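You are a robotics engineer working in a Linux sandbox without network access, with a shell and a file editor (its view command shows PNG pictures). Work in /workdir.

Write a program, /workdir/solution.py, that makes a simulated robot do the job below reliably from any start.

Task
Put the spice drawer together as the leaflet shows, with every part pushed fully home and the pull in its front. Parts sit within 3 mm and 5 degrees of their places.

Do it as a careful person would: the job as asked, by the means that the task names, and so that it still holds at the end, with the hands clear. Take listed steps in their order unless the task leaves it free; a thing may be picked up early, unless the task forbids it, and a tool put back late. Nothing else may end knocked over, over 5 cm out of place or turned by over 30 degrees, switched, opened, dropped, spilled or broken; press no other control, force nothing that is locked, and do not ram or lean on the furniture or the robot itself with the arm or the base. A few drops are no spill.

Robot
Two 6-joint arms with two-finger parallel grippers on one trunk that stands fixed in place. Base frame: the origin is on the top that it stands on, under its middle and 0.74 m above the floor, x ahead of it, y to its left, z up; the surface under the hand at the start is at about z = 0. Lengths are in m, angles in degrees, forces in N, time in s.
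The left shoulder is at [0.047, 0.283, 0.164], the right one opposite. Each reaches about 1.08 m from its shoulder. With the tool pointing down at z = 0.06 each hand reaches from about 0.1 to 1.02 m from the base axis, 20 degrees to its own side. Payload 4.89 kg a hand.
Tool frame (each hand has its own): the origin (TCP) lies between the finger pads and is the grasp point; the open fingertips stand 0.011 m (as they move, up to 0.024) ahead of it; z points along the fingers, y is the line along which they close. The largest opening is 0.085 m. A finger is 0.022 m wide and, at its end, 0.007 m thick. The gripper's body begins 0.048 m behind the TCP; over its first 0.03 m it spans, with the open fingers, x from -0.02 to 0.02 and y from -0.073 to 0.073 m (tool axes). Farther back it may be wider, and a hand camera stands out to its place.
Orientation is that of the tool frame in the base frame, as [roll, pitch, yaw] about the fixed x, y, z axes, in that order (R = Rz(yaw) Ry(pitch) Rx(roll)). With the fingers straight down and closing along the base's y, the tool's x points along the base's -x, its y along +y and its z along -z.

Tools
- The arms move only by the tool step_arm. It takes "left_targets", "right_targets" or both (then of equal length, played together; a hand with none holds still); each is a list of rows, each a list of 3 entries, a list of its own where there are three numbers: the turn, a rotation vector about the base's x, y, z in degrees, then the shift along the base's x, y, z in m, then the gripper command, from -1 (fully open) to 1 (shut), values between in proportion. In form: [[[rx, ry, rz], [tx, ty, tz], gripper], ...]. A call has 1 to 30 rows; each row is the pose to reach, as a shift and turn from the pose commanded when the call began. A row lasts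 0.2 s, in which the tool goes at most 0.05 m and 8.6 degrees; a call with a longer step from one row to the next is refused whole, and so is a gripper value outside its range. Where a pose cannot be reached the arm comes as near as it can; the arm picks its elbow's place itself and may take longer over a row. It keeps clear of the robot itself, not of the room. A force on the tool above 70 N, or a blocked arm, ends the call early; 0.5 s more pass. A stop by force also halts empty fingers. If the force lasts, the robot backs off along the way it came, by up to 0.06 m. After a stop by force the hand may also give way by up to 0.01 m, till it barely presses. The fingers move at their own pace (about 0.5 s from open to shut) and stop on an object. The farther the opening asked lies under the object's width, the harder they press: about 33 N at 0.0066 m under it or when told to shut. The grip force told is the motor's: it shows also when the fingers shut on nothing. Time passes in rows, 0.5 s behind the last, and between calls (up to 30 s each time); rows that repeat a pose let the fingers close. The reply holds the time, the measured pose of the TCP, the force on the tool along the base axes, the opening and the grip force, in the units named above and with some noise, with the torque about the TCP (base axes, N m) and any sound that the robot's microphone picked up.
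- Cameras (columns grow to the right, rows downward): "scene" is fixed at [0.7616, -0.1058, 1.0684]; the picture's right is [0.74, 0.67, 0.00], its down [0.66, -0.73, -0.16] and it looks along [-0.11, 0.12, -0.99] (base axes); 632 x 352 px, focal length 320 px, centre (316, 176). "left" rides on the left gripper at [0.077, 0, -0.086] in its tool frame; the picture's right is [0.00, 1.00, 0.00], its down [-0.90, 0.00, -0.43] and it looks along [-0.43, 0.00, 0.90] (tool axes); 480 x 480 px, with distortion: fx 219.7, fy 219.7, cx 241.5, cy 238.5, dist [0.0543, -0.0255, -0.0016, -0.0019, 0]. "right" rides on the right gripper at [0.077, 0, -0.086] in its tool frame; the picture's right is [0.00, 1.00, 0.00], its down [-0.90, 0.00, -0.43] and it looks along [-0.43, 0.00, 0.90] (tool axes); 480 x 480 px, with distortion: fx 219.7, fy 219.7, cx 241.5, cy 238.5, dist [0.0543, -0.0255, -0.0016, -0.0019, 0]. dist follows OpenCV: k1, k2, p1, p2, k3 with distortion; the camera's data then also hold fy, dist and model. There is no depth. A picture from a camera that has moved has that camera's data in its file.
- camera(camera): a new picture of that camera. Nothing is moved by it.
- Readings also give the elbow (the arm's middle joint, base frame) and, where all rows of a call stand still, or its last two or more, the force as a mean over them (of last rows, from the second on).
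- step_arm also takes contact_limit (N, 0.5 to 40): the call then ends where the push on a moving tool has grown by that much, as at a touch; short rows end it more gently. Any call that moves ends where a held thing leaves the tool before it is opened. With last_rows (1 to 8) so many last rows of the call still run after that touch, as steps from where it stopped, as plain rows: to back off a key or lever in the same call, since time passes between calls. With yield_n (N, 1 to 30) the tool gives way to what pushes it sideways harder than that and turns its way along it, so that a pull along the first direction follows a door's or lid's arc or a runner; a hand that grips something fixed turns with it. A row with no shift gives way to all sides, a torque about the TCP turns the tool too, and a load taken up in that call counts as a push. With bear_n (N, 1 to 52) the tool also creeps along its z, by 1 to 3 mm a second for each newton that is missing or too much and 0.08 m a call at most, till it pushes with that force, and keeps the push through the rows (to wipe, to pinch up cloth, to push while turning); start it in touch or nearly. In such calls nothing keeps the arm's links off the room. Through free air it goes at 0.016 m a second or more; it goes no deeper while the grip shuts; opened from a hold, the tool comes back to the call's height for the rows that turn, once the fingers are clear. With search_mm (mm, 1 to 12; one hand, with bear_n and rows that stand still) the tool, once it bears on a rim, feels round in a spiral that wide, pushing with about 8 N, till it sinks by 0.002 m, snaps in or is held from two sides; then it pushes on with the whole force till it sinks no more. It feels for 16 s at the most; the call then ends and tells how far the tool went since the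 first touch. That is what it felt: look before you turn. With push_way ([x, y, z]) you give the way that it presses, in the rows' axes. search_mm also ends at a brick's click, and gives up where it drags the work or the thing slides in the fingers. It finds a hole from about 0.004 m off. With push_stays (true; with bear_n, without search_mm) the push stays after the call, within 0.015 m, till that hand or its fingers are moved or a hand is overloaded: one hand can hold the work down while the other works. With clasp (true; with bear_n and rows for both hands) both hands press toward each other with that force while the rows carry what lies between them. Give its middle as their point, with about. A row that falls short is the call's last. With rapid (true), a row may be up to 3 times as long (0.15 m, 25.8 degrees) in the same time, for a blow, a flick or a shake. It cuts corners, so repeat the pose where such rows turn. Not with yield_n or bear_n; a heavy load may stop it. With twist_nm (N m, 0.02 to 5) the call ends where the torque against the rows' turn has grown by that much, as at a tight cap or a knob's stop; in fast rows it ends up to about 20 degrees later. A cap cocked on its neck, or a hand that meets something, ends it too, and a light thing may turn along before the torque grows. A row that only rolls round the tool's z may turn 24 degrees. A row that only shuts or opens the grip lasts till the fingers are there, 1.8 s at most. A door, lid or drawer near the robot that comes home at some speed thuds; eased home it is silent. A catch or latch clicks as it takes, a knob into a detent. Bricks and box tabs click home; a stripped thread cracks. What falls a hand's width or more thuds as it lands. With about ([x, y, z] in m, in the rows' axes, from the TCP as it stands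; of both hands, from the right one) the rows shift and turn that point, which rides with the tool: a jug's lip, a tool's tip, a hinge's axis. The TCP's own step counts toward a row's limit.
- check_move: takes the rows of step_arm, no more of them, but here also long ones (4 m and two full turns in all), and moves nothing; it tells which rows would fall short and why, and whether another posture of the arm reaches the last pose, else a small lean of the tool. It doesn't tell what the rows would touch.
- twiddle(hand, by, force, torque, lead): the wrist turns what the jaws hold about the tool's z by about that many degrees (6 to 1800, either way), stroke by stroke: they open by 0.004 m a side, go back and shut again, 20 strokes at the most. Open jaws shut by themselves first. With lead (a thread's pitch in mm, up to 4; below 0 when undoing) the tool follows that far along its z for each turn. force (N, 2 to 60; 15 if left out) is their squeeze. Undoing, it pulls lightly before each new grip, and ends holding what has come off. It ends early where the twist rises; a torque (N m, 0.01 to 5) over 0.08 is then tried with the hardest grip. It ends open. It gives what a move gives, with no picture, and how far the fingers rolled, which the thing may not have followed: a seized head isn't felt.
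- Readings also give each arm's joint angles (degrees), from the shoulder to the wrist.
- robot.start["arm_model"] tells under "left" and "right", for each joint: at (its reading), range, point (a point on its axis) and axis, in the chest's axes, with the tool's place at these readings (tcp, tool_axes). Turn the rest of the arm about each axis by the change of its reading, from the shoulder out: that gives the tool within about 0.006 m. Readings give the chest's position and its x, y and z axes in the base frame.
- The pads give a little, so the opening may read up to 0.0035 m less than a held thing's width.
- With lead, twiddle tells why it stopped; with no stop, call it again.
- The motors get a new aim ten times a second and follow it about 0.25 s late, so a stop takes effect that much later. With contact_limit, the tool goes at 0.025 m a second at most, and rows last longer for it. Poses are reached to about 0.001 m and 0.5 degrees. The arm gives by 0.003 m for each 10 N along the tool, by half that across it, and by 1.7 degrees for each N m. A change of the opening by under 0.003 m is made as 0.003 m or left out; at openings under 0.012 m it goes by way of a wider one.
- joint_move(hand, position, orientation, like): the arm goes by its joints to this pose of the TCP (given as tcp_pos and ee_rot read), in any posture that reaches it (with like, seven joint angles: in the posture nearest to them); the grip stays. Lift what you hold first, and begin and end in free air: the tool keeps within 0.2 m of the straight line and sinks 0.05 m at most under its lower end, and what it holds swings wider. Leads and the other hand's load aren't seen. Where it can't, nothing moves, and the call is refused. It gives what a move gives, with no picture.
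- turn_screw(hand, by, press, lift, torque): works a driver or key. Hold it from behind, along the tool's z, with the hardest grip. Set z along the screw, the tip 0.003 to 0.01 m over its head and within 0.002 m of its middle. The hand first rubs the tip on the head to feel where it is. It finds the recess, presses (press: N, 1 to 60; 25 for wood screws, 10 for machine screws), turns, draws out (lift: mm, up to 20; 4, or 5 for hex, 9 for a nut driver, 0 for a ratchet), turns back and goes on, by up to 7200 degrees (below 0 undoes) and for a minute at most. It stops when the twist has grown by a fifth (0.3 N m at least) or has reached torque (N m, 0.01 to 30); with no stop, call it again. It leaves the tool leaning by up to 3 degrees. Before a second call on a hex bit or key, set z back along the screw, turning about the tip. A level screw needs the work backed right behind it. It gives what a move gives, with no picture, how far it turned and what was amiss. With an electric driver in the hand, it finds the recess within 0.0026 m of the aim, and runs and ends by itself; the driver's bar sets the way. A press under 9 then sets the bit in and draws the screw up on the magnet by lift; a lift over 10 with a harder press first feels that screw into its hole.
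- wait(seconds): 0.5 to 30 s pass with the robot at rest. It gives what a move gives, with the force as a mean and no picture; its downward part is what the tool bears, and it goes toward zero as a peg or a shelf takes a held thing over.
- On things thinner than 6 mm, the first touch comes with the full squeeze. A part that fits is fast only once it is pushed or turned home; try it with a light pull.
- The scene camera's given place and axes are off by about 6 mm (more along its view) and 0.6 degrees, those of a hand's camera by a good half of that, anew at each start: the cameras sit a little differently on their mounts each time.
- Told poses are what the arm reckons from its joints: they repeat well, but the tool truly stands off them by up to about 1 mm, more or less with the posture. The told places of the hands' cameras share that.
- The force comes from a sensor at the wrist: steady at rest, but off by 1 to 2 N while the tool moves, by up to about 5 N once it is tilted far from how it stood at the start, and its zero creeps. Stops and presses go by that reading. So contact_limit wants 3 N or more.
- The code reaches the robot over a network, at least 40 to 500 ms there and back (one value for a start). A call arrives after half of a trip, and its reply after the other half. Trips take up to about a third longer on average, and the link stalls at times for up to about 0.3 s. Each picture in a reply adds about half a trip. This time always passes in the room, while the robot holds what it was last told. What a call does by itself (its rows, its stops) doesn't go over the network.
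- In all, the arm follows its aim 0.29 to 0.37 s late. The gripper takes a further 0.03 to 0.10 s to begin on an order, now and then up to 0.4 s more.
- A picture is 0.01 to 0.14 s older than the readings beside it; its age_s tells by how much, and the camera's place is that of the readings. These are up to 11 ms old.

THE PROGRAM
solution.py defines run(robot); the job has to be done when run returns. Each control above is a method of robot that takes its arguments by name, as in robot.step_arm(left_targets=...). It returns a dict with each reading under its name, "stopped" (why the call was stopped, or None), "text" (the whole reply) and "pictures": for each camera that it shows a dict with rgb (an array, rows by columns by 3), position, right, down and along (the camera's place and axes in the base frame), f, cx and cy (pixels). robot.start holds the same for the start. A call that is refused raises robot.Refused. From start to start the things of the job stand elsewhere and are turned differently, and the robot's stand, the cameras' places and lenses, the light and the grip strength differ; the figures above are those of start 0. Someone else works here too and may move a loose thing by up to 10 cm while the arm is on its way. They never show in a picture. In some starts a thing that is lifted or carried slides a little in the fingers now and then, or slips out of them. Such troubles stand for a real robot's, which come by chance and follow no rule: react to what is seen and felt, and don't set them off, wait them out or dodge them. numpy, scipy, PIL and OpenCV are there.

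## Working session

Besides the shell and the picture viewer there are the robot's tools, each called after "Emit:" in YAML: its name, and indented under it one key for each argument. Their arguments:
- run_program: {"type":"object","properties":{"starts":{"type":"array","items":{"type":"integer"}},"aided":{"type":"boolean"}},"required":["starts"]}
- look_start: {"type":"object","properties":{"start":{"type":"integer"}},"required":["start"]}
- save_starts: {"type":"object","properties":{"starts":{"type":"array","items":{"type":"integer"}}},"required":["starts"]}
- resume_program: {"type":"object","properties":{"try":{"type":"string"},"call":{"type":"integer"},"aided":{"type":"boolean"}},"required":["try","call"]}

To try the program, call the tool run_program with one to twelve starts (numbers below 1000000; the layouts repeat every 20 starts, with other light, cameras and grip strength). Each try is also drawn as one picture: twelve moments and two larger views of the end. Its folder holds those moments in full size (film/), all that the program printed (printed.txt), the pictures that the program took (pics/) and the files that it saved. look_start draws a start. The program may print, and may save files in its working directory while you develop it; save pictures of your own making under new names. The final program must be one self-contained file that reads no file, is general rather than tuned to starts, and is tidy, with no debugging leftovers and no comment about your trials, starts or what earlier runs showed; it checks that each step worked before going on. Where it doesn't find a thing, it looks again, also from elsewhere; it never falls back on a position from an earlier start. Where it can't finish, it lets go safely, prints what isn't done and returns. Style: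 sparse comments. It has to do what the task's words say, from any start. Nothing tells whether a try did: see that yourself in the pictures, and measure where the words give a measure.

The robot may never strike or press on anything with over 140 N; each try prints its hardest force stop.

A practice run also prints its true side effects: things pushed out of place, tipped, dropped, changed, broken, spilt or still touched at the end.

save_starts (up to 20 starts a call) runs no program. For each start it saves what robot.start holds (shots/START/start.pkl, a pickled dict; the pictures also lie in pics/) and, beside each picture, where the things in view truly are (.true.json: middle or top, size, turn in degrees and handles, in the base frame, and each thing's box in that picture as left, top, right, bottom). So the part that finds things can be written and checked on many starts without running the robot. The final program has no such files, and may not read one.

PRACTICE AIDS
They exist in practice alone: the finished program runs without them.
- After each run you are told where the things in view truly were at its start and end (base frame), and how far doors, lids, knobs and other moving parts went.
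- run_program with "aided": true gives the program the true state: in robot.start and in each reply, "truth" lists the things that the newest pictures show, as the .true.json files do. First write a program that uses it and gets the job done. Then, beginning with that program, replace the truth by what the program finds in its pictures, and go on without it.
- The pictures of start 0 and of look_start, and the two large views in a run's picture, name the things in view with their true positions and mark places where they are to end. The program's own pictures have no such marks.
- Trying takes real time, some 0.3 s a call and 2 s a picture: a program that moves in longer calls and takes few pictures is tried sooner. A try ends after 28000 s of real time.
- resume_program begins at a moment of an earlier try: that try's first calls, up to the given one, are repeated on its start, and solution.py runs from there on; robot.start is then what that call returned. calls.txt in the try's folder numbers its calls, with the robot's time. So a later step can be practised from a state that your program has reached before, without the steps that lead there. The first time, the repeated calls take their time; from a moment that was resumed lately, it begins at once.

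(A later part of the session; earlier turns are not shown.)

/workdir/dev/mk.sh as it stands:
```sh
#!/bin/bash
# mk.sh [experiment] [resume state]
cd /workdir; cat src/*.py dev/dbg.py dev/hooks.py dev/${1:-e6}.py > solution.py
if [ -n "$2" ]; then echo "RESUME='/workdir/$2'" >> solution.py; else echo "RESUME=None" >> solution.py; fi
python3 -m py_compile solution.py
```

```bash
cd /workdir; cat src/e_scene.py src/f_handle.py
```

```text
# ---------------------------------------------------------------- keeping track of the parts

SEATED = (0.5, 0.8, 0.1, 0.2, 0.1, 0.8)


def recognised(met, parts, least):
    share, count = np.array([met[part] for part in parts]).T
    return count.sum() > 25 and share @ count / count.sum() > least and (share[count > 60] > least - 0.2).all()


def midway(a, b):
    """The level frame between two points whose y points to the first."""
    return at(*(a + b) / 2, np.degrees(np.arctan2(*(a - b)[1::-1])) - 90)


def ways_to_lie(shape):
    if shape in (SLAT, PULL):
        turns = [(0, 0, 0)] + [(0, -18, 0), (0, 41, 0), (0, 90, 0)] * (shape is PULL)
    else:
        turns = np.outer((0, 90, -90, 45, -45), np.eye(3)[(shape.high - shape.low).argmax()])
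    return [shape.resting(turn) for turn in turns]


class Bench:
    """Where the board, the leaflet and the parts are, and the looking that finds it out."""

    def __init__(self, robot):
        self.rig = Rig(robot)
        self.arms = self.rig.arms
        self.board, self.leaflet = Part("board", BOARD), Part("leaflet", LEAFLET)
        self.front = Part("front", FRONT, 18)
        self.sides = {s: Part(f"{name} side", SIDES[s], 10, at(-5, s * SIDE_Y)) for s, name in ((1, "right"), (-1, "left"))}
        self.slats = [Part(f"{name} slat", SLAT, 48, at(-9 - (k + 0.5) * SLAT_WIDTH, 0, SLAT_Z))
                      for k, name in enumerate(("first", "second", "third"))]
        self.back = Part("back", BACK, 10, at(BACK_DADO - 5))
        self.long = Part("long divider", LONG, 6, at(CROSS_DADO - 5, 0, FLOOR_Z, 90))
        self.short = Part("short divider", SHORT, 6, at(CROSS_DADO - 5, 0, FLOOR_Z))
        self.pull = Part("pull", PULL, 26, at(16.5, 0, HOLE_Z - 0.9))
        self.parts = [self.front, *self.sides.values(), *self.slats, self.back, self.long, self.short, self.pull]
        self.easel = None

    @property
    def known(self):
        return [part for part in self.parts if part.known]

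    @property
    def loose(self):
        """The parts outside the drawer, and its front, the largest first."""
        return sorted((part for part in self.parts if part.parent is None), key=lambda part: -norm(part.shape.high - part.shape.low))

    @property
    def drawer(self):
        return [self.front] + [part for part in self.parts if part.parent is self.front]

    def across(self, x, z):
        """The frame midway between like points of the two sides."""
        return midway(*(apply(side.pose(), (x, 0, z)) for side in self.sides.values()))

    def spread(self, x):
        """How far each side stands out from its place, this far behind the front."""
        return {s: s * apply(side.T, (x, 0, 0))[1] - SIDE_Y for s, side in self.sides.items()}

    def place_of(self, part):
        """Where a part between the sides belongs as these stand now."""
        if part is self.long:
            return midway(apply(self.back.pose(), (1, 0, FLOOR_Z)), apply(self.front.T, (-5.1, 0, FLOOR_Z)))
        return self.across(part.home[0, 3] + 5, part.home[2, 3])

    def is_home(self, part, tolerance):
        off = inv(part.home) @ part.T
        askew = np.degrees(np.arccos(min(off[0, 0], 1))) if part is self.pull else norm(turn_of(off))
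        miss = apply(off, part.shape.middle) - part.shape.middle
        return abs(miss[2]) < 1.5 and norm(miss) < tolerance and askew < 4.5

    def park(self, arm):
        if distance(arm.aim, arm.parking) > 5:
            arm.travel(arm.parking, rest=0)

    def easiest(self, arm, poses, beside=None):
        """The first of the poses that keeps the arm clear of the leaflet and the other arm, else the one that comes nearest to it."""
        return min(poses, key=lambda T: arm.strain(T, self.easel, beside))

    def watch(self, arm, x, y, aside, z, lean):
        """Takes a hand where its camera sees the work, leaning in from its own side."""
        s = arm.side
        poses = [self.front.T @ at(x + 30, y, z + 15 * k, 3 * k * s) @ hand(-30 - 25 * k, (aside + 10 * k) * s, 0, 0, -lean * s) for k in range(8)]
        arm.travel(self.easiest(arm, poses, arm.other.pose), 0)

    def calibrate(self):
        """Finds where each hand's camera sits from how it sees the finger pads."""
        for arm in self.arms:
            pads = Part("pads", pads_shape(arm.width))
            pads.parent = arm
            bare = View(self.rig.state["pictures"][arm.name], arm, {arm: Link(arm.pose)}, {})
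            scan([bare], [pads], [pads], arm.seat, (12, 12, 15, 0, 0, 0), (3, 1), arm.mount, blur=4)
            fit([bare], [pads], [pads], {arm.seat: (3, 3, 3, 0.1, 0.1, 0.1)})

    def find_leaflet(self, papers, span, step):
        scan(papers, [self.leaflet], [self.leaflet], self.leaflet, span, step, blur=5)
        self.easel = cKDTree(apply(self.leaflet.T, EASEL))

    def survey(self, attempt):
        """Finds the board, the leaflet and the parts, and with them how the hands' cameras are turned."""
        for arm in self.arms:
            arm.travel(hand(520 + 20 * attempt, 220 * arm.side, 480, (15 * attempt - 135) * arm.side))
        views = self.rig.views(*self.arms)
        papers = [View(paper_only(view.picture), view.arm, view.tools, view.hands) for view in views]
        place = candidates(views, [], BOARD, np.eye(4), np.array([200, -400]), np.array([900, 400]), 8.0, 1)[0]
        self.board.T = place @ at(yaw=180 * (place[0, 0] < 0))
        self.leaflet.T = self.board.T @ at(-340)
        self.find_leaflet(papers, (84, 204, 0, 0, 0, 28), (12, 4))

        views += self.tour(0)
        scan(views, [self.board], [self.board], self.board, (15, 15, 0, 0, 0, 3), (3, 1), blur=4)
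        free = {self.board: (5, 5, 0.3, 0.05, 0.05, 1)}
        free.update({arm.seat: (0.05, 0.05, 0.05, 0.5, 0.5, 0.5) for arm in self.arms})
        free.update({view.tools[view.arm]: STEADY for view in views})
        met = fit(views, [self.board], [self.board], free, (6, 5, 4, 4, 2.5, 2.5, 1.5, 1.5))
        self.board.known = recognised(met, [self.board], 0.5)
        if not self.board.known:
            raise Trouble("the kit's board was not found")
        self.find_leaflet(papers, (16, 16, 0, 0, 0, 3), (4, 1))
        corners = apply(self.board.T, BOARD.corners)[:, :2]
        for part in self.loose:
            laid_out = at(z=RAIL_TOP if part.shape is SLAT else BOARD_TOP) @ part.shape.resting((0, 0, 0))
            part.known = search(views, part, self.known, [laid_out], corners.min(0), corners.max(0)) > 0.6
        free.update({part: part.play(RESTING) for part in self.known})
        fit(views, self.known + [self.board], self.known + [self.board], free, (2.5, 1.5, 1.5))
        for part in self.known:
            part.stand, part.tint = part.T, np.median(tints(best_views(views, part.middle), part, []), 0)

    def tour(self, x):
        """Views of the whole board from along a line on it; a hand leans where its arm would else touch the leaflet."""
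        views = []
        for arm in self.arms:
            s = arm.side
            self.park(arm.other)
            for T in (hand(0, 250 * s, 175, 90 * s), hand(-10, 250 * s, 175), hand(10, 70 * s, 150, 0, -30 * s), hand(0, 130 * s, 175, -90 * s)):
                leaning = [self.board.T @ pose((x, 290 * s, 0), (lean * s, 0, 0)) @ at(y=-290 * s) @ T for lean in (0, 10, 20)]
                T = self.easiest(arm, leaning)
                if arm.strain(T, self.easel) < 12:
                    arm.travel(T)
                    views += self.rig.views(arm)
        return views

    def seek(self, wanted):
        """Looks over the board again, and searches on and around it for what is no longer where it was."""
        views = []
        for x in (0, 80, -50):
            views += self.tour(x)
            for part in self.loose:
                near = best_views(views, part.middle)
                if part.known and near:
                    scan(near, [part], self.known, part, (6, 6, 0, 0, 0, 4), (3, 2), level_frame(part))
                    part.known = trial(near, part, self.known, RESTING) > 0.55
            for part in self.loose:
                if not part.known:
                    part.known = self.hunt(views, part) > 0.55
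            if wanted.known and self.front.known:
                return
        raise Trouble(f"the {wanted.name if self.front.known else 'front'} can't be found")

    def hunt(self, views, part):
        corners = apply(self.board.T, BOARD.corners)[:, :2]
        others = [other for other in self.known + [self.board] if other.parent is not part]
        rests = [at(z=z) @ rest for z in (BOARD_TOP, RAIL_TOP + 2, 0, 61) for rest in ways_to_lie(part.shape)]
        rests += [at(z=BOARD_TOP + FLOOR_Z + CROSSING)] * (part is self.short)
        return search(views, part, others, rests, corners.min(0) - 100, corners.max(0) + 100, askew=True)

    def refine(self, views, wanted, reaches=(4, 3, 2, 1.5, 1.5)):
        free = {link: STEADY for link in views[0].tools.values()}
        for part in wanted:
            free[part] = part.play(RESTING if part.parent is None else SEATED if part.parent is self.front else HELD)
        met = fit(views, wanted, self.known, free, reaches)
        for view in views:
            view.arm.error = view.tools[view.arm].T @ inv(view.arm.pose)
        return met

    def align(self, views, wanted):
        """Roughly takes out of each view how far its hand stands off its told pose."""
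        for view in views:
            scan([view], wanted, self.known, view.tools[view.arm], (3, 3, 1.5, 0, 0, 0), (1.5, 1), view.arm.mount)

    def look_at_loose(self, arm, part):
        views = self.rig.views(arm)
        track(views, part, self.known, (15, 15, 0, 0, 0, 10), (RESTING, RESTING), level_frame(part))
        part.known = recognised(self.refine(views, [part]), [part], 0.55)
        if not part.known:
            raise Trouble(f"the {part.name} is no longer where it was")

    def track_held(self, views, part):
        if part.shape is SLAT:
            track(views, part, self.known, (10, 1, 3, 8, 15, 0), np.add((HELD, SLID), ROCKING), inv(part.T) @ at(z=part.grasp[2, 3] - 3))
        else:
            track(views, part, self.known, (10, 1, 15, 0, 20, 0), (HELD, SLID), inv(part.T) @ at(z=8), at(z=10))

    def check_hold(self, met, part):
        slide = part.T @ part.grasp
        if not recognised(met, [part], 0.5):
            part.T = inv(part.grasp)
        elif abs(slide[0, 3]) < 9 and -4 < slide[2, 3] < 3 + 0.3 * part.shape.high[2] and (np.abs(turn_of(slide)[:2]) < (6, 12)).all():
            return
        raise Trouble(f"the {part.name} has slid in the fingers")

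    def look_at_drawer(self, new=None, span=None, hidden=False):
        """Both hands look at the drawer and at what one of them holds; tells whether a newly set part is within a span of its place."""
        views = self.rig.views(*self.arms)
        self.front.T = at(*self.front.T[:2, 3], BOARD_TOP, yaw_of(self.front.T))
        for part in self.drawer[1:]:
            place = part.home if part in self.sides.values() else part.T
            part.T = at(*place[:2, 3], part.home[2, 3], yaw_of(part.T))
        held, old = [arm.held for arm in self.arms if arm.held and not hidden], [part for part in self.drawer if part is not new]
        expected, pivot = self.front.T, at(-60 * (len(self.drawer) > 1))
        if scan(views, old, self.known, self.front, (18, 12, 0, 0, 0, 6), (3, 1.5), pivot) < 0.55:
            self.front.T = expected
            scan(views, old, self.known, self.front, (48, 36, 0, 0, 0, 14), (4, 2), pivot, blur=4)
        self.align(views, old)
        self.refine(views, old, (6, 5, 4, 2.5))
        for part in old[3:9]:
            off = inv(self.place_of(part)) @ part.pose()
            part.T = inv(self.front.T) @ self.place_of(part) @ at(*np.clip(off[:2, 3], -1, 1), 0, np.clip(yaw_of(off), -0.4, 0.4))
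        for part in held:
            self.track_held(views, part)
        if new:
            plays = (HELD, SLID) if span[2] else (SEATED, np.where(span, 1.5, SEATED))
            track(views, new, self.known, span, plays, at(*new.shape.middle), at(z=0.75 * span[2]))
        met = self.refine(views, self.drawer + held, (3, 2, 1.5, 1.5))
        if not recognised(met, old[:3], 0.55):
            raise Trouble("the drawer is not as it was")
        for part in held:
            self.check_hold(met, part)
        return new and recognised(met, [new], 0.45)


# ---------------------------------------------------------------- taking parts and putting them down

ENGAGED = 8.0


def turns_alike(shape):
    """Turns that leave a part looking the same."""
    return [(0, 0, 0)] + [(0, 0, 180)] * (shape in (SLAT, LONG, SHORT)) + [(15, 0, 0), (-15, 0, 0)] * (shape is PULL)


def has_room(T, opening, points, margin=1.5):
    return not hand_shape(opening).holds(apply(inv(T), points), -margin).any()


class Handler(Bench):
    def grasps(self, part, arm):
        """Poses of the tool on the part from which it can be set in, the best first."""
        across = -90 * arm.side
        if part is self.pull:
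            return [pose((13, 0, 0), (0, pitch, 0)) @ hand(z=fingertip(26) - depth) for pitch, depth in ((0, 7), (-10, 4))]
        if part is self.short:
            return [hand(0, y * arm.side, 32, across) for y in (22, -22)]
        if part in self.sides.values():
            return [hand(x, 0, 42) for x in (-43, -60)]
        z = {FRONT: 48, BACK: 40, LONG: 32, SLAT: fingertip(48) - 2}[part.shape]
        return [hand(0, y, z, -90 if part is self.long else across) for y in (0, 16, -16) + (30, -30) * (part is not self.long)]

    def edge_holds(self, part, grasp):
        """Holds across the height of a board that lies flat; they leave the grasp free for the other hand."""
        if part.shape in (SLAT, PULL):
            return []
        height, ends = part.shape.high[2], apply(inv(grasp), part.shape.corners)[:, 0]
        spots = [*np.arange(ends.max() - 13, 55, -25), *np.arange(ends.min() + 13, -55, 25)]
        return [grasp @ pose((x, 0, grasp[2, 3] - height / 2), (face, 0, 0)) @ at(z=part.thickness / 2 - fingertip(height), yaw=spin)
                for x, face, spin in product(spots, (90, -90), (0, 180))]

    def letting_go(self, part, grasp):
        """The tool's pose at the drawer when the part is let go."""
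        return self.front.T @ (at(SIDE_END + 15, 0, SLAT_Z) if part.shape is SLAT else part.home) @ grasp

    def bracing(self, arm, part, grasp):
        """The pose in which the shut fingers keep the drawer from sliding away as the other hand pushes the part in."""
        x, out = (9, 1) if part.shape is SLAT else (SIDE_END + 5, -1)
        poses = [self.front.T @ pose((x + out * gap, 0, z), (0, out * lean, 0)) @ pose(turn=(-aside * arm.side, 0, 0))
                 @ hand(z=fingertip(0), heading=-90 * arm.side)
                 for (gap, z, lean), aside in product(((9, 10, 20), (10.5, 14, 12), (12, 22, 6), (13, 25, 1)), (0, 10, 20))]
        return self.easiest(arm, poses, self.letting_go(part, grasp))

    def fitting_strain(self, arm, part, grasp):
        T = self.letting_go(part, grasp)
        strain = arm.strain(T, self.easel)
        if part.shape in (SLAT, PULL):
            strain += arm.other.strain(self.bracing(arm.other, part, grasp), self.easel, T)
        return strain

    def off_the_floor(self, T, width):
        """The tool pose drawn back till the fingertips clear what the parts lie on."""
        tips = apply(T, box((-11, 11), (-width / 2 - 7, width / 2 + 7), (fingertip(width),)))
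        floor = BOARD_TOP * BOARD.holds(apply(inv(self.board.T), tips) * (1, 1, 0) + (0, 0, 1), -12)
        return T @ at(z=max(*(floor + 0.9 - tips[:, 2]), 0) / T[2, 2])

    def around(self, part):
        """Points on all that a hand or the part may run into."""
        return np.vstack([apply(other.pose(), other.shape.points) for other in self.known if other is not part] + [self.easel.data]
                         + [apply(other.stand, STANDS[other.shape]) for other in self.parts[1:] if other.stand is not None])

    def choose(self, part):
        """The easiest way to take the part: an arm, its hold, the grip's width and spare opening, and the other hand's grasp if it takes over."""
        around, options = self.around(part), []
        for fitter in self.arms:
            for rank, grasp in enumerate(self.grasps(part, fitter)):
                ways = [(fitter, grasp, part.thickness)] + [(fitter.other, hold, part.shape.high[2]) for hold in self.edge_holds(part, grasp)]
                fitting = 30 * self.fitting_strain(fitter, part, grasp) + 150 * rank
                for (arm, hold, width), turn in product(ways, turns_alike(part.shape)):
                    place = part.T @ pose(turn=turn)
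                    if (place @ hold)[2, 2] > -0.6:
                        continue
                    T = self.off_the_floor(place @ hold, width)
                    if any(norm(T[:3, 3] - miss) < 9 for miss in part.misses) or not all(has_room(T, width + gap, around, -0.8) for gap in (0, 9)):
                        continue
                    spare = 24 if has_room(T, width + 24, around) else 9
                    tight = not all(has_room(T, width + gap, around) for gap in (0, 9))
                    aside = arm.side * apply(inv(self.board.T), part.middle)[1]
                    cost = fitting + 30 * arm.strain(T, self.easel) + abs(turn[0]) + 0.3 * (abs(arm.twist(T)) - aside) + 600 * T[2, 2]
                    cost += 300 * (arm is not fitter) - 10 * spare + 2000 * tight
                    options.append((cost, place, arm, inv(place) @ T, width, spare, None if arm is fitter else grasp))
        if not options:
            self.shove(part)
            raise Trouble(f"the {part.name} lay so that it could not be taken")
        _, part.T, *way = min(options, key=lambda option: option[0])
        return way

    def shoves(self, part):
        """Ways to move the part toward free room with the shut fingertips, the best first: from behind it, else by pressing on it."""
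        def crowding(shift):
            swept = sum(part.shape.holds(apply(inv(pose(k * shift) @ part.T), around), -1).sum() for k in np.linspace(0.1, 1, 10))
            beyond = np.abs(apply(inv(self.board.T), part.middle + shift)[:2]) - BOARD.high[:2] + 40
            return swept + 100 * np.exp(-tall.query(points + shift)[0] / 25).mean() + max(*beyond, 0)
        around, points = self.around(part), apply(part.T, part.shape.points)
        tall, top = cKDTree(around[around[:, 2] > RAIL_TOP + 5]), points[:, 2].max()
        shifts = sorted((apply(at(yaw=yaw), (way, 0, 0)) for yaw in range(0, 360, 15) for way in (30, 60)), key=crowding)
        for shift, z, heading in product(shifts[:12], (top - 4.5, points[:, 2].min() + 3), (90, -90, 0, 180)):
            way = at(*part.middle[:2], z, np.degrees(np.arctan2(shift[1], shift[0])))
            x, y, above = apply(inv(way), points).T
            behind = x[(np.abs(y) < 12) & (above > 1.5)]
            T = self.off_the_floor(way @ hand(min(behind, default=0) - 16, 0, fingertip(0), heading), 0)
            push = shift * (1 + 7 / norm(shift))
            if len(behind) and has_room(T, 0, points) and all(has_room(pose(k * push) @ T, 0, around) for k in np.linspace(0, 1, 5)):
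                yield T, push, False
        reach = 0.6 * (points[norm(points - part.middle).argmax()] - part.middle)
        for k, heading in product((0, 0.5, -0.5, 1, -1), range(0, 360, 30)):
            T = hand(*(part.middle + k * reach)[:2], top + fingertip(0), heading)
            if has_room(T, 0, around):
                yield T, shifts[0], True

    def shove(self, part):
        for (T, shift, pressing), arm in product(self.shoves(part), self.arms):
            if arm.strain(T, self.easel) < 15:
                self.park(arm.other)
                arm.travel(at(z=55) @ T, 0)
                part.known, part.misses = False, []
                touched = arm.go(at(z=10) @ T, at(z=-15 * pressing) @ T, pace=4, contact_limit=4)
                if touched or not pressing:
                    arm.shift(shift, pace=5, contact_limit=12, **{"bear_n": 5} if touched else {})
                arm.aim, arm.adrift = arm.pose, True
                return

    def pick(self, part):
        arm, part.grasp, width, spare, final = self.choose(part)
        self.park(arm.other)
        arm.travel(part.T @ part.grasp @ at(z=-55), width + spare)
        self.look_at_loose(arm, part)
        T = inv(arm.error) @ part.T @ part.grasp
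        arm.go(T @ at(z=-45))
        part.misses.append(T[:3, 3])
        if arm.go(T, pace=5, rest=1, contact_limit=6):
            if norm(arm.pose[:3, 3] - T[:3, 3]) > 3:
                raise Trouble(f"the fingers met something beside the {part.name}")
            arm.go(arm.pose @ at(z=-1))
        arm.grip(part, width)
        part.source, part.misses = arm.pose @ part.T, []
        self.withdraw(arm)
        if final is not None:
            self.hand_over(part, final)

    def depth(self, part):
        """How far a slat is in the grooves, or the pull in its hole."""
        T = inv(self.front.T) @ part.pose()
        x, y, z = apply(T, part.shape.middle)
        if part.shape is SLAT and x < 0 and abs(y) < 10 and z < 14 and abs(T[1, 1]) > 0.98:
            return x + SLAT_WIDTH / 2 - SIDE_END
        return 28 - x if part is self.pull and norm((x - 16, y, z - HOLE_Z)) < 20 else -np.inf

    def withdraw(self, arm):
        """Lifts what the hand holds; a slat or the pull is first drawn out of the drawer."""
        out = self.depth(arm.held) + 12
        if out > 0:
            arm.shift((out if arm.held is self.pull else -out) * self.front.T[:3, 0], pace=5, contact_limit=20)
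        arm.shift((0, 0, 16), pace=8)

    def meeting(self, part, grasp):
        """A pose in the air at which one hand can hold the part and the other can get to the grasp."""
        def strain(T):
            gives, takes = T @ part.grasp, T @ grasp
            strains = [taker.strain(takes @ at(z=z), self.easel, gives) + giver.strain(gives @ at(z=z), self.easel) for z in (-130, 0)]
            return max(strains) + 0.02 * (abs(taker.twist(takes)) + abs(giver.twist(gives)))
        giver, taker = part.parent, part.parent.other
        offers = [self.board.T @ hand(*place, heading, lean) @ inv(grasp)
                  for *place, heading, lean in product((0, 100), (160, -160, 0), (200, 300), range(0, 360, 30), (45, -45))]
        for T in sorted(offers, key=strain)[:20]:
            comes = giver.route(giver.aim, T @ part.grasp)
            takes = taker.route(taker.aim, T @ grasp @ at(z=-130)) + [T @ grasp]
            leaves = [comes[-1] @ at(z=-100)] + giver.route(comes[-1] @ at(z=-100), giver.parking)
            reply = self.rig.robot.check_move(**giver.rows(comes + comes[-1:] * len(takes) + leaves),
                                              **taker.rows([taker.aim] * len(comes) + takes + takes[-1:] * len(leaves)))
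            if "fall short" not in reply["text"]:
                return T
        raise Trouble(f"the hands can't meet with the {part.name}")

    def hand_over(self, part, grasp):
        """Turns a board that was taken up flat toward the other hand, which takes it in the grasp."""
        giver, taker = part.parent, part.parent.other
        offer = self.meeting(part, grasp)
        giver.travel(offer @ part.grasp, rest=0)
        taker.travel(offer @ grasp @ at(z=-130), part.thickness + 24, rest=0)
        try:
            taker.go(offer @ grasp @ at(z=-55), rest=3)
            views = self.rig.views(*self.arms)
            self.track_held(views, part)
            self.align(views, [part])
            self.check_hold(self.refine(views, [part]), part)
            if taker.go(inv(taker.error) @ part.pose() @ grasp, pace=5, rest=1, contact_limit=6):
                raise Trouble(f"the {part.name} could not be handed over")
            taker.grip(part, part.thickness)
        except Trouble:
            taker.go(offer @ grasp @ at(z=-130), pace=15)
            raise
        giver.held, part.T, part.grasp = None, inv(grasp), grasp
        giver.set_opening(giver.held_width + 20)
        giver.go(giver.aim @ at(z=-100), pace=15)

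    def put_down(self, arm):
        """Takes what the hand holds back to its stand, feeling for the gap between the blocks, or else to where it came from."""
        part, T = arm.held, arm.error @ arm.pose
        if self.depth(part) < ENGAGED:
            self.withdraw(arm)
            arm.shift((0, 0, max(130 - arm.aim[2, 3], 0)), pace=15)
            self.park(arm.other)
            places = [place @ pose(turn=turn) for place in (part.stand, part.source) if place is not None for turn in turns_alike(part.shape)]
            T = min(places @ inv(part.T), key=lambda T: max(arm.strain(T, self.easel), 15))
            arm.travel(at(z=50) @ T, rest=0)
            for y in (0, 2, -2, 0):
                arm.go(at(z=max(arm.aim[2, 3] - T[2, 3], 0) + 4) @ T @ at(y=y))
                arm.go(at(z=-1) @ T @ at(y=y), pace=4, rest=1, contact_limit=4)
                if arm.pose[2, 3] < T[2, 3] + 5:
                    break
        place = T @ part.T
        arm.let_go().T = place
        for gap in (3.5, 12):
            arm.set_opening(arm.held_width + gap)
```

```bash
cd /workdir; cat src/g_job.py; dev/mk.sh e6
```

```text
# ---------------------------------------------------------------- the job

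ATTEMPTS = 8
FINGER = 7.0
NUDGES = [(0, 0), (0, 1), (0, -1), (1, 0), (-1, 0), (1, 1), (-1, -1), (1, -1), (-1, 1), (0, 2), (0, -2), (2, 0), (-2, 0)]


class Job(Handler):
    def release(self, arm):
        part = arm.let_go()
        arm.set_opening(part.thickness + 10)
        part.attach(self.front)

    def present(self, arm, T, watch, opening=None):
        """Takes a hand to the pose, where it and the other hand look at the work."""
        self.park(arm.other)
        arm.travel(T, opening, rest=0)
        self.watch(arm.other, *watch)
        self.look_at_drawer()

    def line_up(self, part, goal, keys, slack):
        """Of the aims that the arm can take, the one that brings the part's key points nearest to their goal."""
        arm = part.parent
        near, steps, options = snap(inv(arm.error) @ goal @ inv(part.T)), grid((1, 1, 1)), []
        for turn in steps:
            T = from_angles(near[:3, 3], angles_of(near) + 0.5 * turn)
            off = inv(goal) @ arm.error @ T @ part.T
            miss = apply(off, keys) - keys + (steps @ goal[:3, :3])[:, None]
            cost = ((miss / slack) ** 2).sum(2).mean(1) + (norm(turn_of(off)) / 1.2) ** 2
            options.append((cost.min(), pose(steps[cost.argmin()]) @ T))
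        return min(options, key=lambda option: option[0])[1]

    def back_off(self, arm, shift):
        arm.shift(shift, pace=8, rest=2)
        if arm.adrift:
            arm.reset_aim()
        self.look_at_drawer()

    def lower(self, part, goal, keys, slack, rims, watch):
        """Slides the part down, feeling at each rim (a height above its place) whether it has caught; the goal may depend on the rim."""
        def line(rim, nudge=(0, 0)):
            place = pose(0.7 * self.front.T[:3, :2] @ (offset + nudge)) @ goal(rim)
            T = self.line_up(part, place, np.array(keys), np.array(slack))
            T[2, 3] = (inv(arm.error) @ place @ inv(part.T))[2, 3] + rim
            return T

        def enters(rim, nudges):
            for nudge in nudges:
                if self.passes(arm, line(rim, nudge)):
                    offset[:] += nudge
                    return True
        arm, offset = part.parent, np.zeros(2)
        self.present(arm, goal(rims[0]) @ at(z=rims[0] + 32) @ inv(part.T), watch)
        for count in (1, 5, 9, len(NUDGES)):
            below = [rim for rim in rims if line(rim)[2, 3] < arm.pose[2, 3] + 1]
            if all(enters(rim, NUDGES[:count]) for rim in below):
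                if part is self.short and not self.passes(arm, line(CROSSING)):
                    return self.seat(part)
                if not arm.go(at(z=2) @ line(0), pace=5, rest=1, contact_limit=12):
                    arm.go(at(z=-2.5) @ line(0), at(z=float(part is self.long)) @ line(0), pace=1.5, rest=1)
                    return self.seat(part)
            self.back_off(arm, (0, 0, 6))
        raise Trouble(f"the {part.name} does not go in")

    def seat(self, part):
        """Lets go of a part that has been lowered, and helps it on till it is seen to be home."""
        arm = part.parent
        self.release(arm)
        for _ in range(5):
            arm.shift((0, 0, 60), pace=20, rest=2)
            if self.look_at_drawer(part, (3, 3, 12, 0, 0, 0)) and self.is_home(part, 7):
                return
            if part is self.short and part.T[2, 3] > FLOOR_Z + CROSSING / 2:
                self.jiggle(arm)
            else:
                top = at(z=part.shape.high[2] + fingertip(0) - part.grasp[2, 3]) @ part.grasp
                T = inv(arm.error) @ self.front.T @ part.home @ top
                arm.travel(at(z=25) @ T, 0, rest=0)
                arm.go(at(z=-6) @ T, pace=5, contact_limit=15)
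        raise Trouble(f"the {part.name} is not home")

    def jiggle(self, arm):
        """Moves the long divider about in its dados, so that the short one, which rests on it, drops into its notch."""
        grasp = hand(0, -42, 32, -90)
        self.square_sides(-0.3, 2.8, 2)
        self.present(arm, at(z=50) @ self.long.pose() @ grasp, (35, 0, 101, 110, 35), 24)
        T = snap(inv(arm.error) @ self.long.pose() @ grasp)
        if not arm.go(T, pace=5, contact_limit=6):
            arm.set_opening(0)
            strokes = [(0, 1), (0, -1), (0, 1), (0, 0), (2, 0), (-2, 0), (2, 0), (0, 0)]
            arm.go(*(pose(self.front.T[:3, :2] @ stroke) @ T for stroke in strokes for _ in range(2)), pace=1.5)
            arm.set_opening(16)

    def passes(self, arm, T):
        """Whether the tool gets down through this pose; if not, it lifts the part off the rim again."""
        if not arm.go(at(z=max(arm.aim[2, 3] - T[2, 3] - 8, 2)) @ T, at(z=2) @ T, pace=5, rest=3, contact_limit=5):
            force, torque = arm.force, arm.torque
            stopped = arm.go(at(z=-3.5) @ T, pace=4, rest=3, contact_limit=5)
            if not stopped and (arm.force - force)[2] < 2.2 and abs((arm.torque - torque) @ T[:3, 1]) < 0.12:
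                return True
        arm.go(at(z=3) @ arm.pose, pace=8, rest=1)
        if arm.adrift:
            arm.reset_aim()
        return False

    def fit_side(self, part):
        # The side keeps its shoulder off the front till that is below the front's top.
        def goal(rim):
            return self.front.T @ part.home @ at(-2.2 if rim > 55 else -0.3, 0, 0, -0.3 * np.sign(part.home[1, 3]))
        self.lower(part, goal, [(0, 0, 5.4)], (0.5, 0.3, 9), [58, 52.6], (36, part.home[1, 3], 72, 108, 40))

    def square_sides(self, least, most, each):
        """The sides swivel in their dovetails; pinches them straight till their spread at the back, summed and each, is within bounds."""
        def side_at(s, spread):
            return self.sides[s].home @ at(yaw=s * np.degrees(spread / BACK_DADO))
        for _ in range(6):
            out = self.spread(BACK_DADO)
            if least < sum(out.values()) < most and max(map(abs, out.values())) < each:
                return
            target = (least + most) / 4
            s = max(out, key=out.get)
            s = s if out[s] > target + 0.8 else -s
            arm, side = self.arms[s < 0], self.sides[s]
            place = side_at(s, target)
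            T = self.front.T @ place @ hand(-132, 0, 62)
            self.park(arm.other)
            arm.travel(at(z=40) @ T, 30)
            self.look_at_drawer()
            T = inv(arm.error) @ self.front.T @ place @ hand(-132, 0, 62)
            if not arm.go(at(z=25) @ T, T, pace=5, contact_limit=6):
                arm.set_opening(0)
                arm.set_opening(26)
                side.T = place
                self.sides[-s].T = side_at(-s, max(out[-s], -1.1 - target))
            arm.shift((0, 0, 60), pace=20)
            self.watch(arm.other, 15, 0, 75, 130, 30)
            self.look_at_drawer()
        raise Trouble("the sides do not stand square")

    def brace(self, arm, part):
        finger = self.bracing(arm, part, part.grasp)
        arm.travel(pose((10 if part.shape is SLAT else -10) * self.front.T[:3, 0]) @ finger, 0, rest=0)
        arm.go(inv(arm.error) @ finger, pace=4, rest=3)
        self.look_at_drawer(part if part.parent is self.front else None, (6, 0, 0, 0, 0, 0))

    def fit_slat(self, part):
        def aim(depth, y=0, yaw=0, tilt=0, z=0):
            goal = self.across(SIDE_END, SLAT_Z) @ pose((depth - SLAT_WIDTH / 2, y, z + 0.5), (tilt, 0, yaw))
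            return self.line_up(part, goal, corners, np.array((3, 0.8, 0.4)))
        arm = part.parent
        corners = np.array([(SLAT_WIDTH / 2, y, 3) for y in (56.3, -56.3)])
        self.present(arm, self.across(SIDE_END, SLAT_Z) @ at(-36, 0, 4) @ inv(part.T), (-110, 0, 101, 100, 35))
        self.brace(arm.other, part)
        for nudge in NUDGES[:1] + NUDGES[:5]:
            gap = sum(self.spread(SIDE_END).values()) / 2
            if gap > 2.4 or self.depth(part) > ENGAGED:
                break
            # One corner goes in first and then moves toward its groove's bottom, which leaves the other room.
            way = [(-7, gap + 0.2, -3.5), (0.5, gap + 0.2, -3.5), (0.5, 3 - gap, -3.5), (5, 1.5 - gap, 0), (9, 0, 0), (39, 0, 0)]
            arm.go(aim(*way[0], *nudge), pace=4, rest=2)
            arm.go(*(aim(*step, *nudge) for step in way[1:]), pace=2.5, rest=1, contact_limit=9)
            self.look_at_drawer()
            ends = np.array([apply(inv(side.pose()) @ part.pose(), corner) * (1, s, 1) for (s, side), corner in zip(self.sides.items(), corners)])
            if ends[:, 0].min() > SIDE_END + 14 and ends[:, 1].min() > -3.6:
                self.release(arm)
                return self.push_slat(arm, part)
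            self.back_off(arm, (SIDE_END - 6 - ends[:, 0].max()) * self.front.T[:3, 0])
        raise Trouble(f"the {part.name} does not go into the grooves")

    def push_slat(self, arm, part):
        """Pushes a slat that lies in the grooves home, in strokes, for the fingertips stick to its edge and bear down on it."""
        def finger(x, goal, z=0):
            lean = np.clip(35 + 0.2 * goal, 5, 28)
            edge = pose((x - SLAT_WIDTH / 2, 0, 3.5 + 0.16 * lean + z), (0, -lean, 0))
            return inv(arm.error) @ self.front.T @ edge @ hand(-FINGER, 0, fingertip(0), -90 * arm.side)
        end = part.home[0, 3]
        for force in (10, 12, 16, 20):
            x = part.T[0, 3]
            arm.go(at(z=16) @ arm.aim, finger(x - 7, x, 20), pace=20)
            arm.set_opening(0)
            for goal in [*np.arange(x + 18, end - 10, 35), end + 4 + 0.5 * force]:
                sag = 2.5 * (x < SIDE_END + 3)
                if arm.go(finger(x - 6, goal, -sag), finger(goal, goal), pace=5, contact_limit=force):
                    break
                x = goal
            tip = apply(inv(self.front.T) @ arm.error @ arm.pose, (0, 0, fingertip(0)))
            part.T = at(min(tip[0] + FINGER + SLAT_WIDTH / 2 + 4, end), 0, SLAT_Z)
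            x = min(part.T[0, 3] - 8, -70)
            arm.go(pose(-6 * self.front.T[:3, 0]) @ arm.aim, finger(x, x, 68), pace=20, rest=2)
            if self.look_at_drawer(part, (15, 0, 0, 0, 0, 0)) and -1.2 < part.T[0, 3] - end < 3:
                return
        raise Trouble(f"the {part.name} is not home")

    def fit_back(self, part):
        self.lower(part, lambda rim: self.place_of(part), [(0, 55, 0), (0, -55, 0)], (0.3, 0.6, 9), [52], (-45, 0, 101, 110, 35))

    def fit_long(self, part):
        def goal(rim):
            T = self.place_of(part)
            return T @ at(y=np.clip((inv(T) @ self.across(CROSS_DADO, FLOOR_Z))[1, 3], -0.4, 0.4))
        self.lower(part, goal, [(0, 75, 0), (0, -75, 0)], (0.3, 0.5, 9), [47, 40.6], (-5, 0, 80, 115, 40))

    def fit_short(self, part):
        def goal(rim):
            T = self.place_of(part)
            return T @ at(*np.clip((inv(T) @ self.long.pose())[:2, 3], -0.8, 0.8) * (0.4 if rim > CROSSING else 1))
        self.lower(part, goal, [(0, 54, 0), (0, -54, 0)], (0.3, 0.3, 9), [41], (35, 0, 101, 110, 35))

    def fit_pull(self, part):
        arm, watch = part.parent, (125, 0, 75, 85, 40)
        self.present(arm, self.front.T @ part.home @ at(36) @ inv(part.T), watch)
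        self.brace(arm.other, part)
        for nudge in NUDGES[:1] + NUDGES[:5]:
            before, *way = (self.line_up(part, self.front.T @ at(16 + x, 0, HOLE_Z) @ at(0, *nudge), np.array([(-19, 0, 0)]), np.array((3, 0.3, 0.3)))
                            for x in (15, 11, -12))
            arm.go(before, pace=5, rest=2)
            arm.go(*way, pace=3, contact_limit=15)
            self.look_at_drawer(hidden=True)
            if (inv(self.front.T @ part.home) @ part.pose())[0, 3] < 5:
                break
            self.back_off(arm, 20 * self.front.T[:3, 0])
        else:
            raise Trouble("the pull does not go into its hole")
        self.release(arm)
        arm.shift((0, 0, 70), pace=20)
        arm.other.shift(-8 * self.front.T[:3, 0], pace=8)
        self.park(arm)
        self.watch(arm.other, *watch)
        if not (self.look_at_drawer(part, (12, 0, 0, 0, 0, 0)) and self.is_home(part, 2.2)):
            raise Trouble("the pull is not home")

    def resume(self, part):
        """Goes on with a part that has been found again, if it is in the drawer; tells whether it is home then."""
        part.T = min((part.T @ pose(turn=turn) for turn in turns_alike(part.shape)), key=lambda T: distance(T, self.front.T @ part.home))
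        part.attach(self.front)
        if part.shape is SLAT and self.depth(part) > ENGAGED:
            arm = min(self.arms, key=lambda arm: self.fitting_strain(arm, part, self.grasps(part, arm)[0]))
            part.grasp = self.grasps(part, arm)[0]
            self.park(arm.other)
            arm.travel(at(z=50) @ self.letting_go(part, part.grasp), 0)
            self.brace(arm.other, part)
            self.push_slat(arm, part)
        elif not self.is_home(part, 2.2 if part is self.pull else 7):
            part.attach(None)
        return part.parent is self.front

    def install(self, part, attempt):
        if attempt or not (part.known and self.front.known):
            self.recover(part, attempt)
            if self.resume(part):
                return
        if len(self.drawer) > 2:
            self.square_sides({SLAT: -1.2, BACK: -0.3}.get(part.shape, -2), 3, 4.5)
        self.pick(part)
        if part.shape is SLAT and part.source[2, 2] < 0.9995:
            # A slat that lay askew is not held level enough for the grooves.
            self.put_down(part.parent)
            self.pick(part)
        fitting = {SLAT: self.fit_slat, BACK: self.fit_back, LONG: self.fit_long, SHORT: self.fit_short, PULL: self.fit_pull}
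        fitting.get(part.shape, self.fit_side)(part)

    def finish(self, attempt):
        if attempt:
            self.recover(self.front, attempt)
        else:
            self.inspect()
        self.square_sides(-1.5, 2.2, 1.3)
        for part in self.parts[1:]:
            if not self.is_home(part, 2.8):
                raise Trouble(f"the {part.name} is not in its place")

    def inspect(self):
        for arm in self.arms:
            self.park(arm)
        for arm in self.arms:
            self.watch(arm, -45, 0, 101, 110, 35)
        self.look_at_drawer()

    def clear_hands(self, attempt):
        for arm in self.arms[::(-1) ** attempt]:
            if arm.blocked:
                arm.blocked = False
                self.park(arm.other)
        for arm in sorted(self.arms[::(-1) ** attempt], key=lambda arm: bool(arm.held)):
            if arm.held:
                self.put_down(arm)
            self.park(arm)

    def recover(self, part, attempt):
        """Empties the hands and finds out anew how things stand; a front that has been moved goes back to its place."""
        self.clear_hands(attempt)
        part.attach(None)
        self.seek(part)
        if len(self.drawer) > 1:
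            self.inspect()
        elif self.front.stand is not None and distance(self.front.T, self.front.stand) > 20:
            self.pick(self.front)
            self.put_down(self.front.parent)

    def persist(self, step, *arguments):
        for attempt in range(ATTEMPTS):
            try:
                return step(*arguments, attempt)
            except (Trouble, self.rig.robot.Refused, ValueError) as trouble:
                reason = trouble
        raise Trouble(reason)


def run(robot):
    job = Job(robot)
    left = job.parts[1:]
    try:
        job.calibrate()
        job.persist(job.survey)
        while left:
            job.persist(job.install, left[0])
            left.pop(0)
        job.persist(job.finish)
        print("The drawer is put together.")
    except Trouble as trouble:
        print(f"Not finished: {trouble}. Still to set in: {', '.join(part.name for part in left) or 'nothing'}.")
    try:
        job.persist(job.clear_hands)
    except Trouble as trouble:
        print(f"The hands are not clear: {trouble}.")
```

Emit:
run_program:
  starts: [172,179,161,170,166,163,168,174]
  aided: true

```text
start 172: the program ran to its end; ended at 622 s after 290 calls; force stops 0; side effects: none; picture: runs/056_start172/film.png
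truly, at the start (base frame, m): left drawer side middle [0.471, -0.115, 0.035], turned 90.0 degrees; right drawer side middle [0.471, 0.205, 0.035], turned 90.0 degrees; cedar bottom slat middle [0.405, -0.255, 0.021], turned 93.0 degrees; cedar bottom slat middle [0.49, -0.255, 0.021], turned 88.0 degrees; cedar bottom slat middle [0.575, -0.255, 0.021], turned 92.0 degrees; ash drawer back middle [0.39, 0.335, 0.035], turned 90.0 degrees; long cherry divider middle [0.45, 0.345, 0.027], turned 90.0 degrees; short cherry divider middle [0.51, 0.335, 0.027], turned 90.0 degrees; turned beech pull middle [0.599, 0.301, 0.022], turned 90.0 degrees; walnut drawer front middle [0.564, 0.045, 0.038], turned 90.0 degrees; spice drawer kit board middle [0.5, 0.045, 0.011], turned 90.0 degrees; spice drawer leaflet middle [0.182, 0.109, 0.133], turned 96.0 degrees
truly, at the end (base frame, m): left drawer side middle [0.476, -0.013, 0.035], turned 90.0 degrees; right drawer side middle [0.476, 0.101, 0.035], turned 90.0 degrees; cedar bottom slat middle [0.434, 0.044, 0.017], turned 90.0 degrees; cedar bottom slat middle [0.53, 0.044, 0.017], turned 90.0 degrees; cedar bottom slat middle [0.482, 0.044, 0.017], turned 90.0 degrees; ash drawer back middle [0.405, 0.044, 0.035], turned 90.0 degrees; long cherry divider middle [0.482, 0.044, 0.038], turned 0.0 degrees; short cherry divider middle [0.482, 0.044, 0.038], turned 90.0 degrees; turned beech pull middle [0.581, 0.045, 0.04], turned 92.0 degrees
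done [-0.81  1.19]

start 179: the program ran to its end; ended at 936 s after 361 calls; force stops 0; side effects: none; picture: runs/056_start179/film.png
truly, at the start (base frame, m): left drawer side middle [0.521, -0.265, 0.035], turned 90.0 degrees; right drawer side middle [0.521, 0.055, 0.035], turned 90.0 degrees; cedar bottom slat middle [0.455, -0.405, 0.021], turned 93.0 degrees; cedar bottom slat middle [0.54, -0.405, 0.021], turned 88.0 degrees; cedar bottom slat middle [0.625, -0.405, 0.021], turned 92.0 degrees; ash drawer back middle [0.44, 0.185, 0.035], turned 90.0 degrees; long cherry divider middle [0.5, 0.195, 0.027], turned 90.0 degrees; short cherry divider middle [0.56, 0.185, 0.027], turned 90.0 degrees; turned beech pull middle [0.649, 0.151, 0.022], turned 90.0 degrees; spice drawer leaflet middle [0.204, -0.042, 0.133], turned 77.0 degrees; walnut drawer front middle [0.614, -0.105, 0.038], turned 90.0 degrees; spice drawer kit board middle [0.55, -0.105, 0.011], turned 90.0 degrees
truly, at the end (base frame, m): left drawer side middle [0.528, -0.162, 0.035], turned 91.0 degrees; right drawer side middle [0.525, -0.048, 0.035], turned 91.0 degrees; cedar bottom slat middle [0.533, -0.105, 0.017], turned -88.0 degrees; cedar bottom slat middle [0.581, -0.104, 0.017], turned -88.0 degrees; cedar bottom slat middle [0.485, -0.106, 0.017], turned -88.0 degrees; ash drawer back middle [0.455, -0.107, 0.035], turned 91.0 degrees; long cherry divider middle [0.533, -0.104, 0.038], turned -179.0 degrees; short cherry divider middle [0.533, -0.104, 0.038], turned 92.0 degrees; turned beech pull middle [0.631, -0.102, 0.04], turned 92.0 degrees
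 195   495 TROUBLE the long divider slipped out of the fingers
 231   608 TROUBLE the long divider slipped out of the fingers
done [ 0.45 -0.18]

start 161: the program ran to its end; ended at 690 s after 273 calls; force stops 0; side effects: none; picture: runs/056_start161/film.png
truly, at the start (base frame, m): left drawer side middle [0.521, -0.115, 0.035], turned 90.0 degrees; right drawer side middle [0.521, 0.205, 0.035], turned 90.0 degrees; cedar bottom slat middle [0.455, -0.255, 0.021], turned 93.0 degrees; cedar bottom slat middle [0.54, -0.255, 0.021], turned 88.0 degrees; cedar bottom slat middle [0.625, -0.255, 0.021], turned 92.0 degrees; ash drawer back middle [0.44, 0.335, 0.035], turned 90.0 degrees; long cherry divider middle [0.5, 0.345, 0.027], turned 90.0 degrees; short cherry divider middle [0.56, 0.335, 0.027], turned 90.0 degrees; turned beech pull middle [0.649, 0.301, 0.022], turned 90.0 degrees; walnut drawer front middle [0.614, 0.045, 0.038], turned 90.0 degrees; spice drawer kit board middle [0.55, 0.045, 0.011], turned 90.0 degrees; spice drawer leaflet middle [0.199, 0.046, 0.133], turned 91.0 degrees
truly, at the end (base frame, m): left drawer side middle [0.528, -0.012, 0.035], turned 90.0 degrees; right drawer side middle [0.528, 0.103, 0.035], turned 90.0 degrees; cedar bottom slat middle [0.486, 0.045, 0.017], turned 90.0 degrees; cedar bottom slat middle [0.583, 0.046, 0.017], turned 90.0 degrees; cedar bottom slat middle [0.535, 0.046, 0.017], turned 90.0 degrees; ash drawer back middle [0.457, 0.045, 0.035], turned 90.0 degrees; long cherry divider middle [0.534, 0.045, 0.038], turned 0.0 degrees; short cherry divider middle [0.534, 0.046, 0.038], turned -90.0 degrees; turned beech pull middle [0.633, 0.046, 0.04], turned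 93.0 degrees
done [0.49 0.09]

start 170: the program ran to its end; ended at 619 s after 272 calls; force stops 0; side effects: none; picture: runs/056_start170/film.png
truly, at the start (base frame, m): left drawer side middle [0.521, -0.115, 0.035], turned 90.0 degrees; right drawer side middle [0.521, 0.205, 0.035], turned 90.0 degrees; cedar bottom slat middle [0.455, -0.255, 0.021], turned 93.0 degrees; cedar bottom slat middle [0.54, -0.255, 0.021], turned 88.0 degrees; cedar bottom slat middle [0.625, -0.255, 0.021], turned 92.0 degrees; ash drawer back middle [0.44, 0.335, 0.035], turned 90.0 degrees; long cherry divider middle [0.5, 0.345, 0.027], turned 90.0 degrees; short cherry divider middle [0.56, 0.335, 0.027], turned 90.0 degrees; turned beech pull middle [0.649, 0.301, 0.022], turned 90.0 degrees; walnut drawer front middle [0.614, 0.045, 0.038], turned 90.0 degrees; spice drawer kit board middle [0.55, 0.045, 0.011], turned 90.0 degrees; spice drawer leaflet middle [0.229, 0.118, 0.133], turned 98.0 degrees
truly, at the end (base frame, m): left drawer side middle [0.529, -0.014, 0.035], turned 91.0 degrees; right drawer side middle [0.527, 0.101, 0.035], turned 91.0 degrees; cedar bottom slat middle [0.535, 0.043, 0.017], turned 91.0 degrees; cedar bottom slat middle [0.583, 0.044, 0.017], turned 91.0 degrees; cedar bottom slat middle [0.486, 0.042, 0.017], turned 91.0 degrees; ash drawer back middle [0.457, 0.041, 0.035], turned 91.0 degrees; long cherry divider middle [0.535, 0.043, 0.038], turned 1.0 degrees; short cherry divider middle [0.535, 0.043, 0.038], turned -89.0 degrees; turned beech pull middle [0.633, 0.045, 0.041], turned 92.0 degrees
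done [-0.1   0.75]

start 166: the program ran to its end; ended at 625 s after 280 calls; force stops 0; side effects: none; picture: runs/056_start166/film.png
truly, at the start (base frame, m): left drawer side middle [0.52, -0.137, 0.035], turned 135.0 degrees; right drawer side middle [0.294, 0.089, 0.035], turned 135.0 degrees; cedar bottom slat middle [0.573, -0.283, 0.021], turned 138.0 degrees; cedar bottom slat middle [0.633, -0.223, 0.021], turned 133.0 degrees; cedar bottom slat middle [0.693, -0.163, 0.021], turned 137.0 degrees; ash drawer back middle [0.145, 0.124, 0.035], turned 135.0 degrees; long cherry divider middle [0.18, 0.173, 0.027], turned 135.0 degrees; short cherry divider middle [0.23, 0.209, 0.027], turned 135.0 degrees; turned beech pull middle [0.317, 0.248, 0.022], turned 135.0 degrees; walnut drawer front middle [0.473, 0.042, 0.038], turned 135.0 degrees; spice drawer leaflet middle [0.207, -0.239, 0.133], turned 126.0 degrees; spice drawer kit board middle [0.428, -0.004, 0.011], turned 135.0 degrees
truly, at the end (base frame, m): left drawer side middle [0.447, -0.06, 0.035], turned 133.0 degrees; right drawer side middle [0.37, 0.024, 0.035], turned 133.0 degrees; cedar bottom slat middle [0.378, -0.046, 0.017], turned -47.0 degrees; cedar bottom slat middle [0.449, 0.019, 0.017], turned -47.0 degrees; cedar bottom slat middle [0.414, -0.013, 0.017], turned 133.0 degrees; ash drawer back middle [0.357, -0.066, 0.035], turned 132.0 degrees; long cherry divider middle [0.413, -0.013, 0.038], turned -137.0 degrees; short cherry divider middle [0.413, -0.014, 0.038], turned -48.0 degrees; turned beech pull middle [0.486, 0.053, 0.04], turned 133.0 degrees
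done [-0.96  0.64]

start 163: the program ran to its end; ended at 655 s after 281 calls; force stops 0; side effects: none; picture: runs/056_start163/film.png
truly, at the start (base frame, m): left drawer side middle [0.521, -0.115, 0.035], turned 90.0 degrees; right drawer side middle [0.521, 0.205, 0.035], turned 90.0 degrees; cedar bottom slat middle [0.455, -0.255, 0.021], turned 93.0 degrees; cedar bottom slat middle [0.54, -0.255, 0.021], turned 88.0 degrees; cedar bottom slat middle [0.625, -0.255, 0.021], turned 92.0 degrees; ash drawer back middle [0.44, 0.335, 0.035], turned 90.0 degrees; long cherry divider middle [0.5, 0.345, 0.027], turned 90.0 degrees; short cherry divider middle [0.56, 0.335, 0.027], turned 90.0 degrees; turned beech pull middle [0.649, 0.301, 0.022], turned 90.0 degrees; walnut drawer front middle [0.614, 0.045, 0.038], turned 90.0 degrees; spice drawer kit board middle [0.55, 0.045, 0.011], turned 90.0 degrees; spice drawer leaflet middle [0.217, 0.027, 0.133], turned 76.0 degrees
truly, at the end (base frame, m): left drawer side middle [0.526, -0.01, 0.035], turned 88.0 degrees; right drawer side middle [0.53, 0.104, 0.035], turned 88.0 degrees; cedar bottom slat middle [0.486, 0.049, 0.017], turned 88.0 degrees; cedar bottom slat middle [0.582, 0.045, 0.017], turned 88.0 degrees; cedar bottom slat middle [0.534, 0.047, 0.017], turned 88.0 degrees; ash drawer back middle [0.457, 0.05, 0.035], turned 88.0 degrees; long cherry divider middle [0.534, 0.047, 0.038], turned -2.0 degrees; short cherry divider middle [0.534, 0.047, 0.038], turned -92.0 degrees; turned beech pull middle [0.632, 0.043, 0.04], turned 89.0 degrees
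done [ 0.13 -0.14]

start 168: the program ran to its end; ended at 691 s after 311 calls; force stops 0; side effects: none; picture: runs/056_start168/film.png
truly, at the start (base frame, m): left drawer side middle [0.521, -0.115, 0.035], turned 90.0 degrees; right drawer side middle [0.521, 0.205, 0.035], turned 90.0 degrees; cedar bottom slat middle [0.455, -0.255, 0.021], turned 93.0 degrees; cedar bottom slat middle [0.54, -0.255, 0.021], turned 88.0 degrees; cedar bottom slat middle [0.625, -0.255, 0.021], turned 92.0 degrees; ash drawer back middle [0.44, 0.335, 0.035], turned 90.0 degrees; long cherry divider middle [0.5, 0.345, 0.027], turned 90.0 degrees; short cherry divider middle [0.56, 0.335, 0.027], turned 90.0 degrees; turned beech pull middle [0.649, 0.301, 0.022], turned 90.0 degrees; walnut drawer front middle [0.614, 0.045, 0.038], turned 90.0 degrees; spice drawer kit board middle [0.55, 0.045, 0.011], turned 90.0 degrees
truly, at the end (base frame, m): left drawer side middle [0.533, -0.01, 0.035], turned 89.0 degrees; right drawer side middle [0.535, 0.104, 0.035], turned 89.0 degrees; cedar bottom slat middle [0.541, 0.047, 0.017], turned 89.0 degrees; cedar bottom slat middle [0.589, 0.046, 0.017], turned 89.0 degrees; cedar bottom slat middle [0.492, 0.048, 0.017], turned 89.0 degrees; ash drawer back middle [0.463, 0.049, 0.035], turned 89.0 degrees; long cherry divider middle [0.54, 0.047, 0.038], turned -1.0 degrees; short cherry divider middle [0.541, 0.047, 0.038], turned -91.0 degrees; turned beech pull middle [0.639, 0.045, 0.04], turned 89.0 degrees
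done [ 0.26 -0.11]

start 174: the program ran to its end; ended at 1067 s after 406 calls; force stops 0; side effects: none; picture: runs/056_start174/film.png
truly, at the start (base frame, m): left drawer side middle [0.521, -0.115, 0.035], turned 90.0 degrees; right drawer side middle [0.521, 0.205, 0.035], turned 90.0 degrees; cedar bottom slat middle [0.455, -0.255, 0.021], turned 93.0 degrees; cedar bottom slat middle [0.54, -0.255, 0.021], turned 88.0 degrees; cedar bottom slat middle [0.625, -0.255, 0.021], turned 92.0 degrees; ash drawer back middle [0.44, 0.335, 0.035], turned 90.0 degrees; long cherry divider middle [0.5, 0.345, 0.027], turned 90.0 degrees; short cherry divider middle [0.56, 0.335, 0.027], turned 90.0 degrees; turned beech pull middle [0.649, 0.301, 0.022], turned 90.0 degrees; walnut drawer front middle [0.614, 0.045, 0.038], turned 90.0 degrees; spice drawer kit board middle [0.55, 0.045, 0.011], turned 90.0 degrees
truly, at the end (base frame, m): left drawer side middle [0.524, -0.011, 0.035], turned 88.0 degrees; right drawer side middle [0.527, 0.103, 0.035], turned 88.0 degrees; cedar bottom slat middle [0.484, 0.047, 0.017], turned 89.0 degrees; cedar bottom slat middle [0.533, 0.046, 0.017], turned 88.0 degrees; cedar bottom slat middle [0.581, 0.044, 0.017], turned 88.0 degrees; ash drawer back middle [0.455, 0.048, 0.035], turned 88.0 degrees; long cherry divider middle [0.532, 0.046, 0.038], turned -2.0 degrees; short cherry divider middle [0.532, 0.046, 0.038], turned -92.0 degrees; turned beech pull middle [0.631, 0.043, 0.04], turned 89.0 degrees
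  31   111 TROUBLE the right side slipped out of the fingers
  85   261 TROUBLE the left side has slid in the fingers
 279   753 TROUBLE the long divider has slid in the fingers
done [-0.4  -0.02]
```

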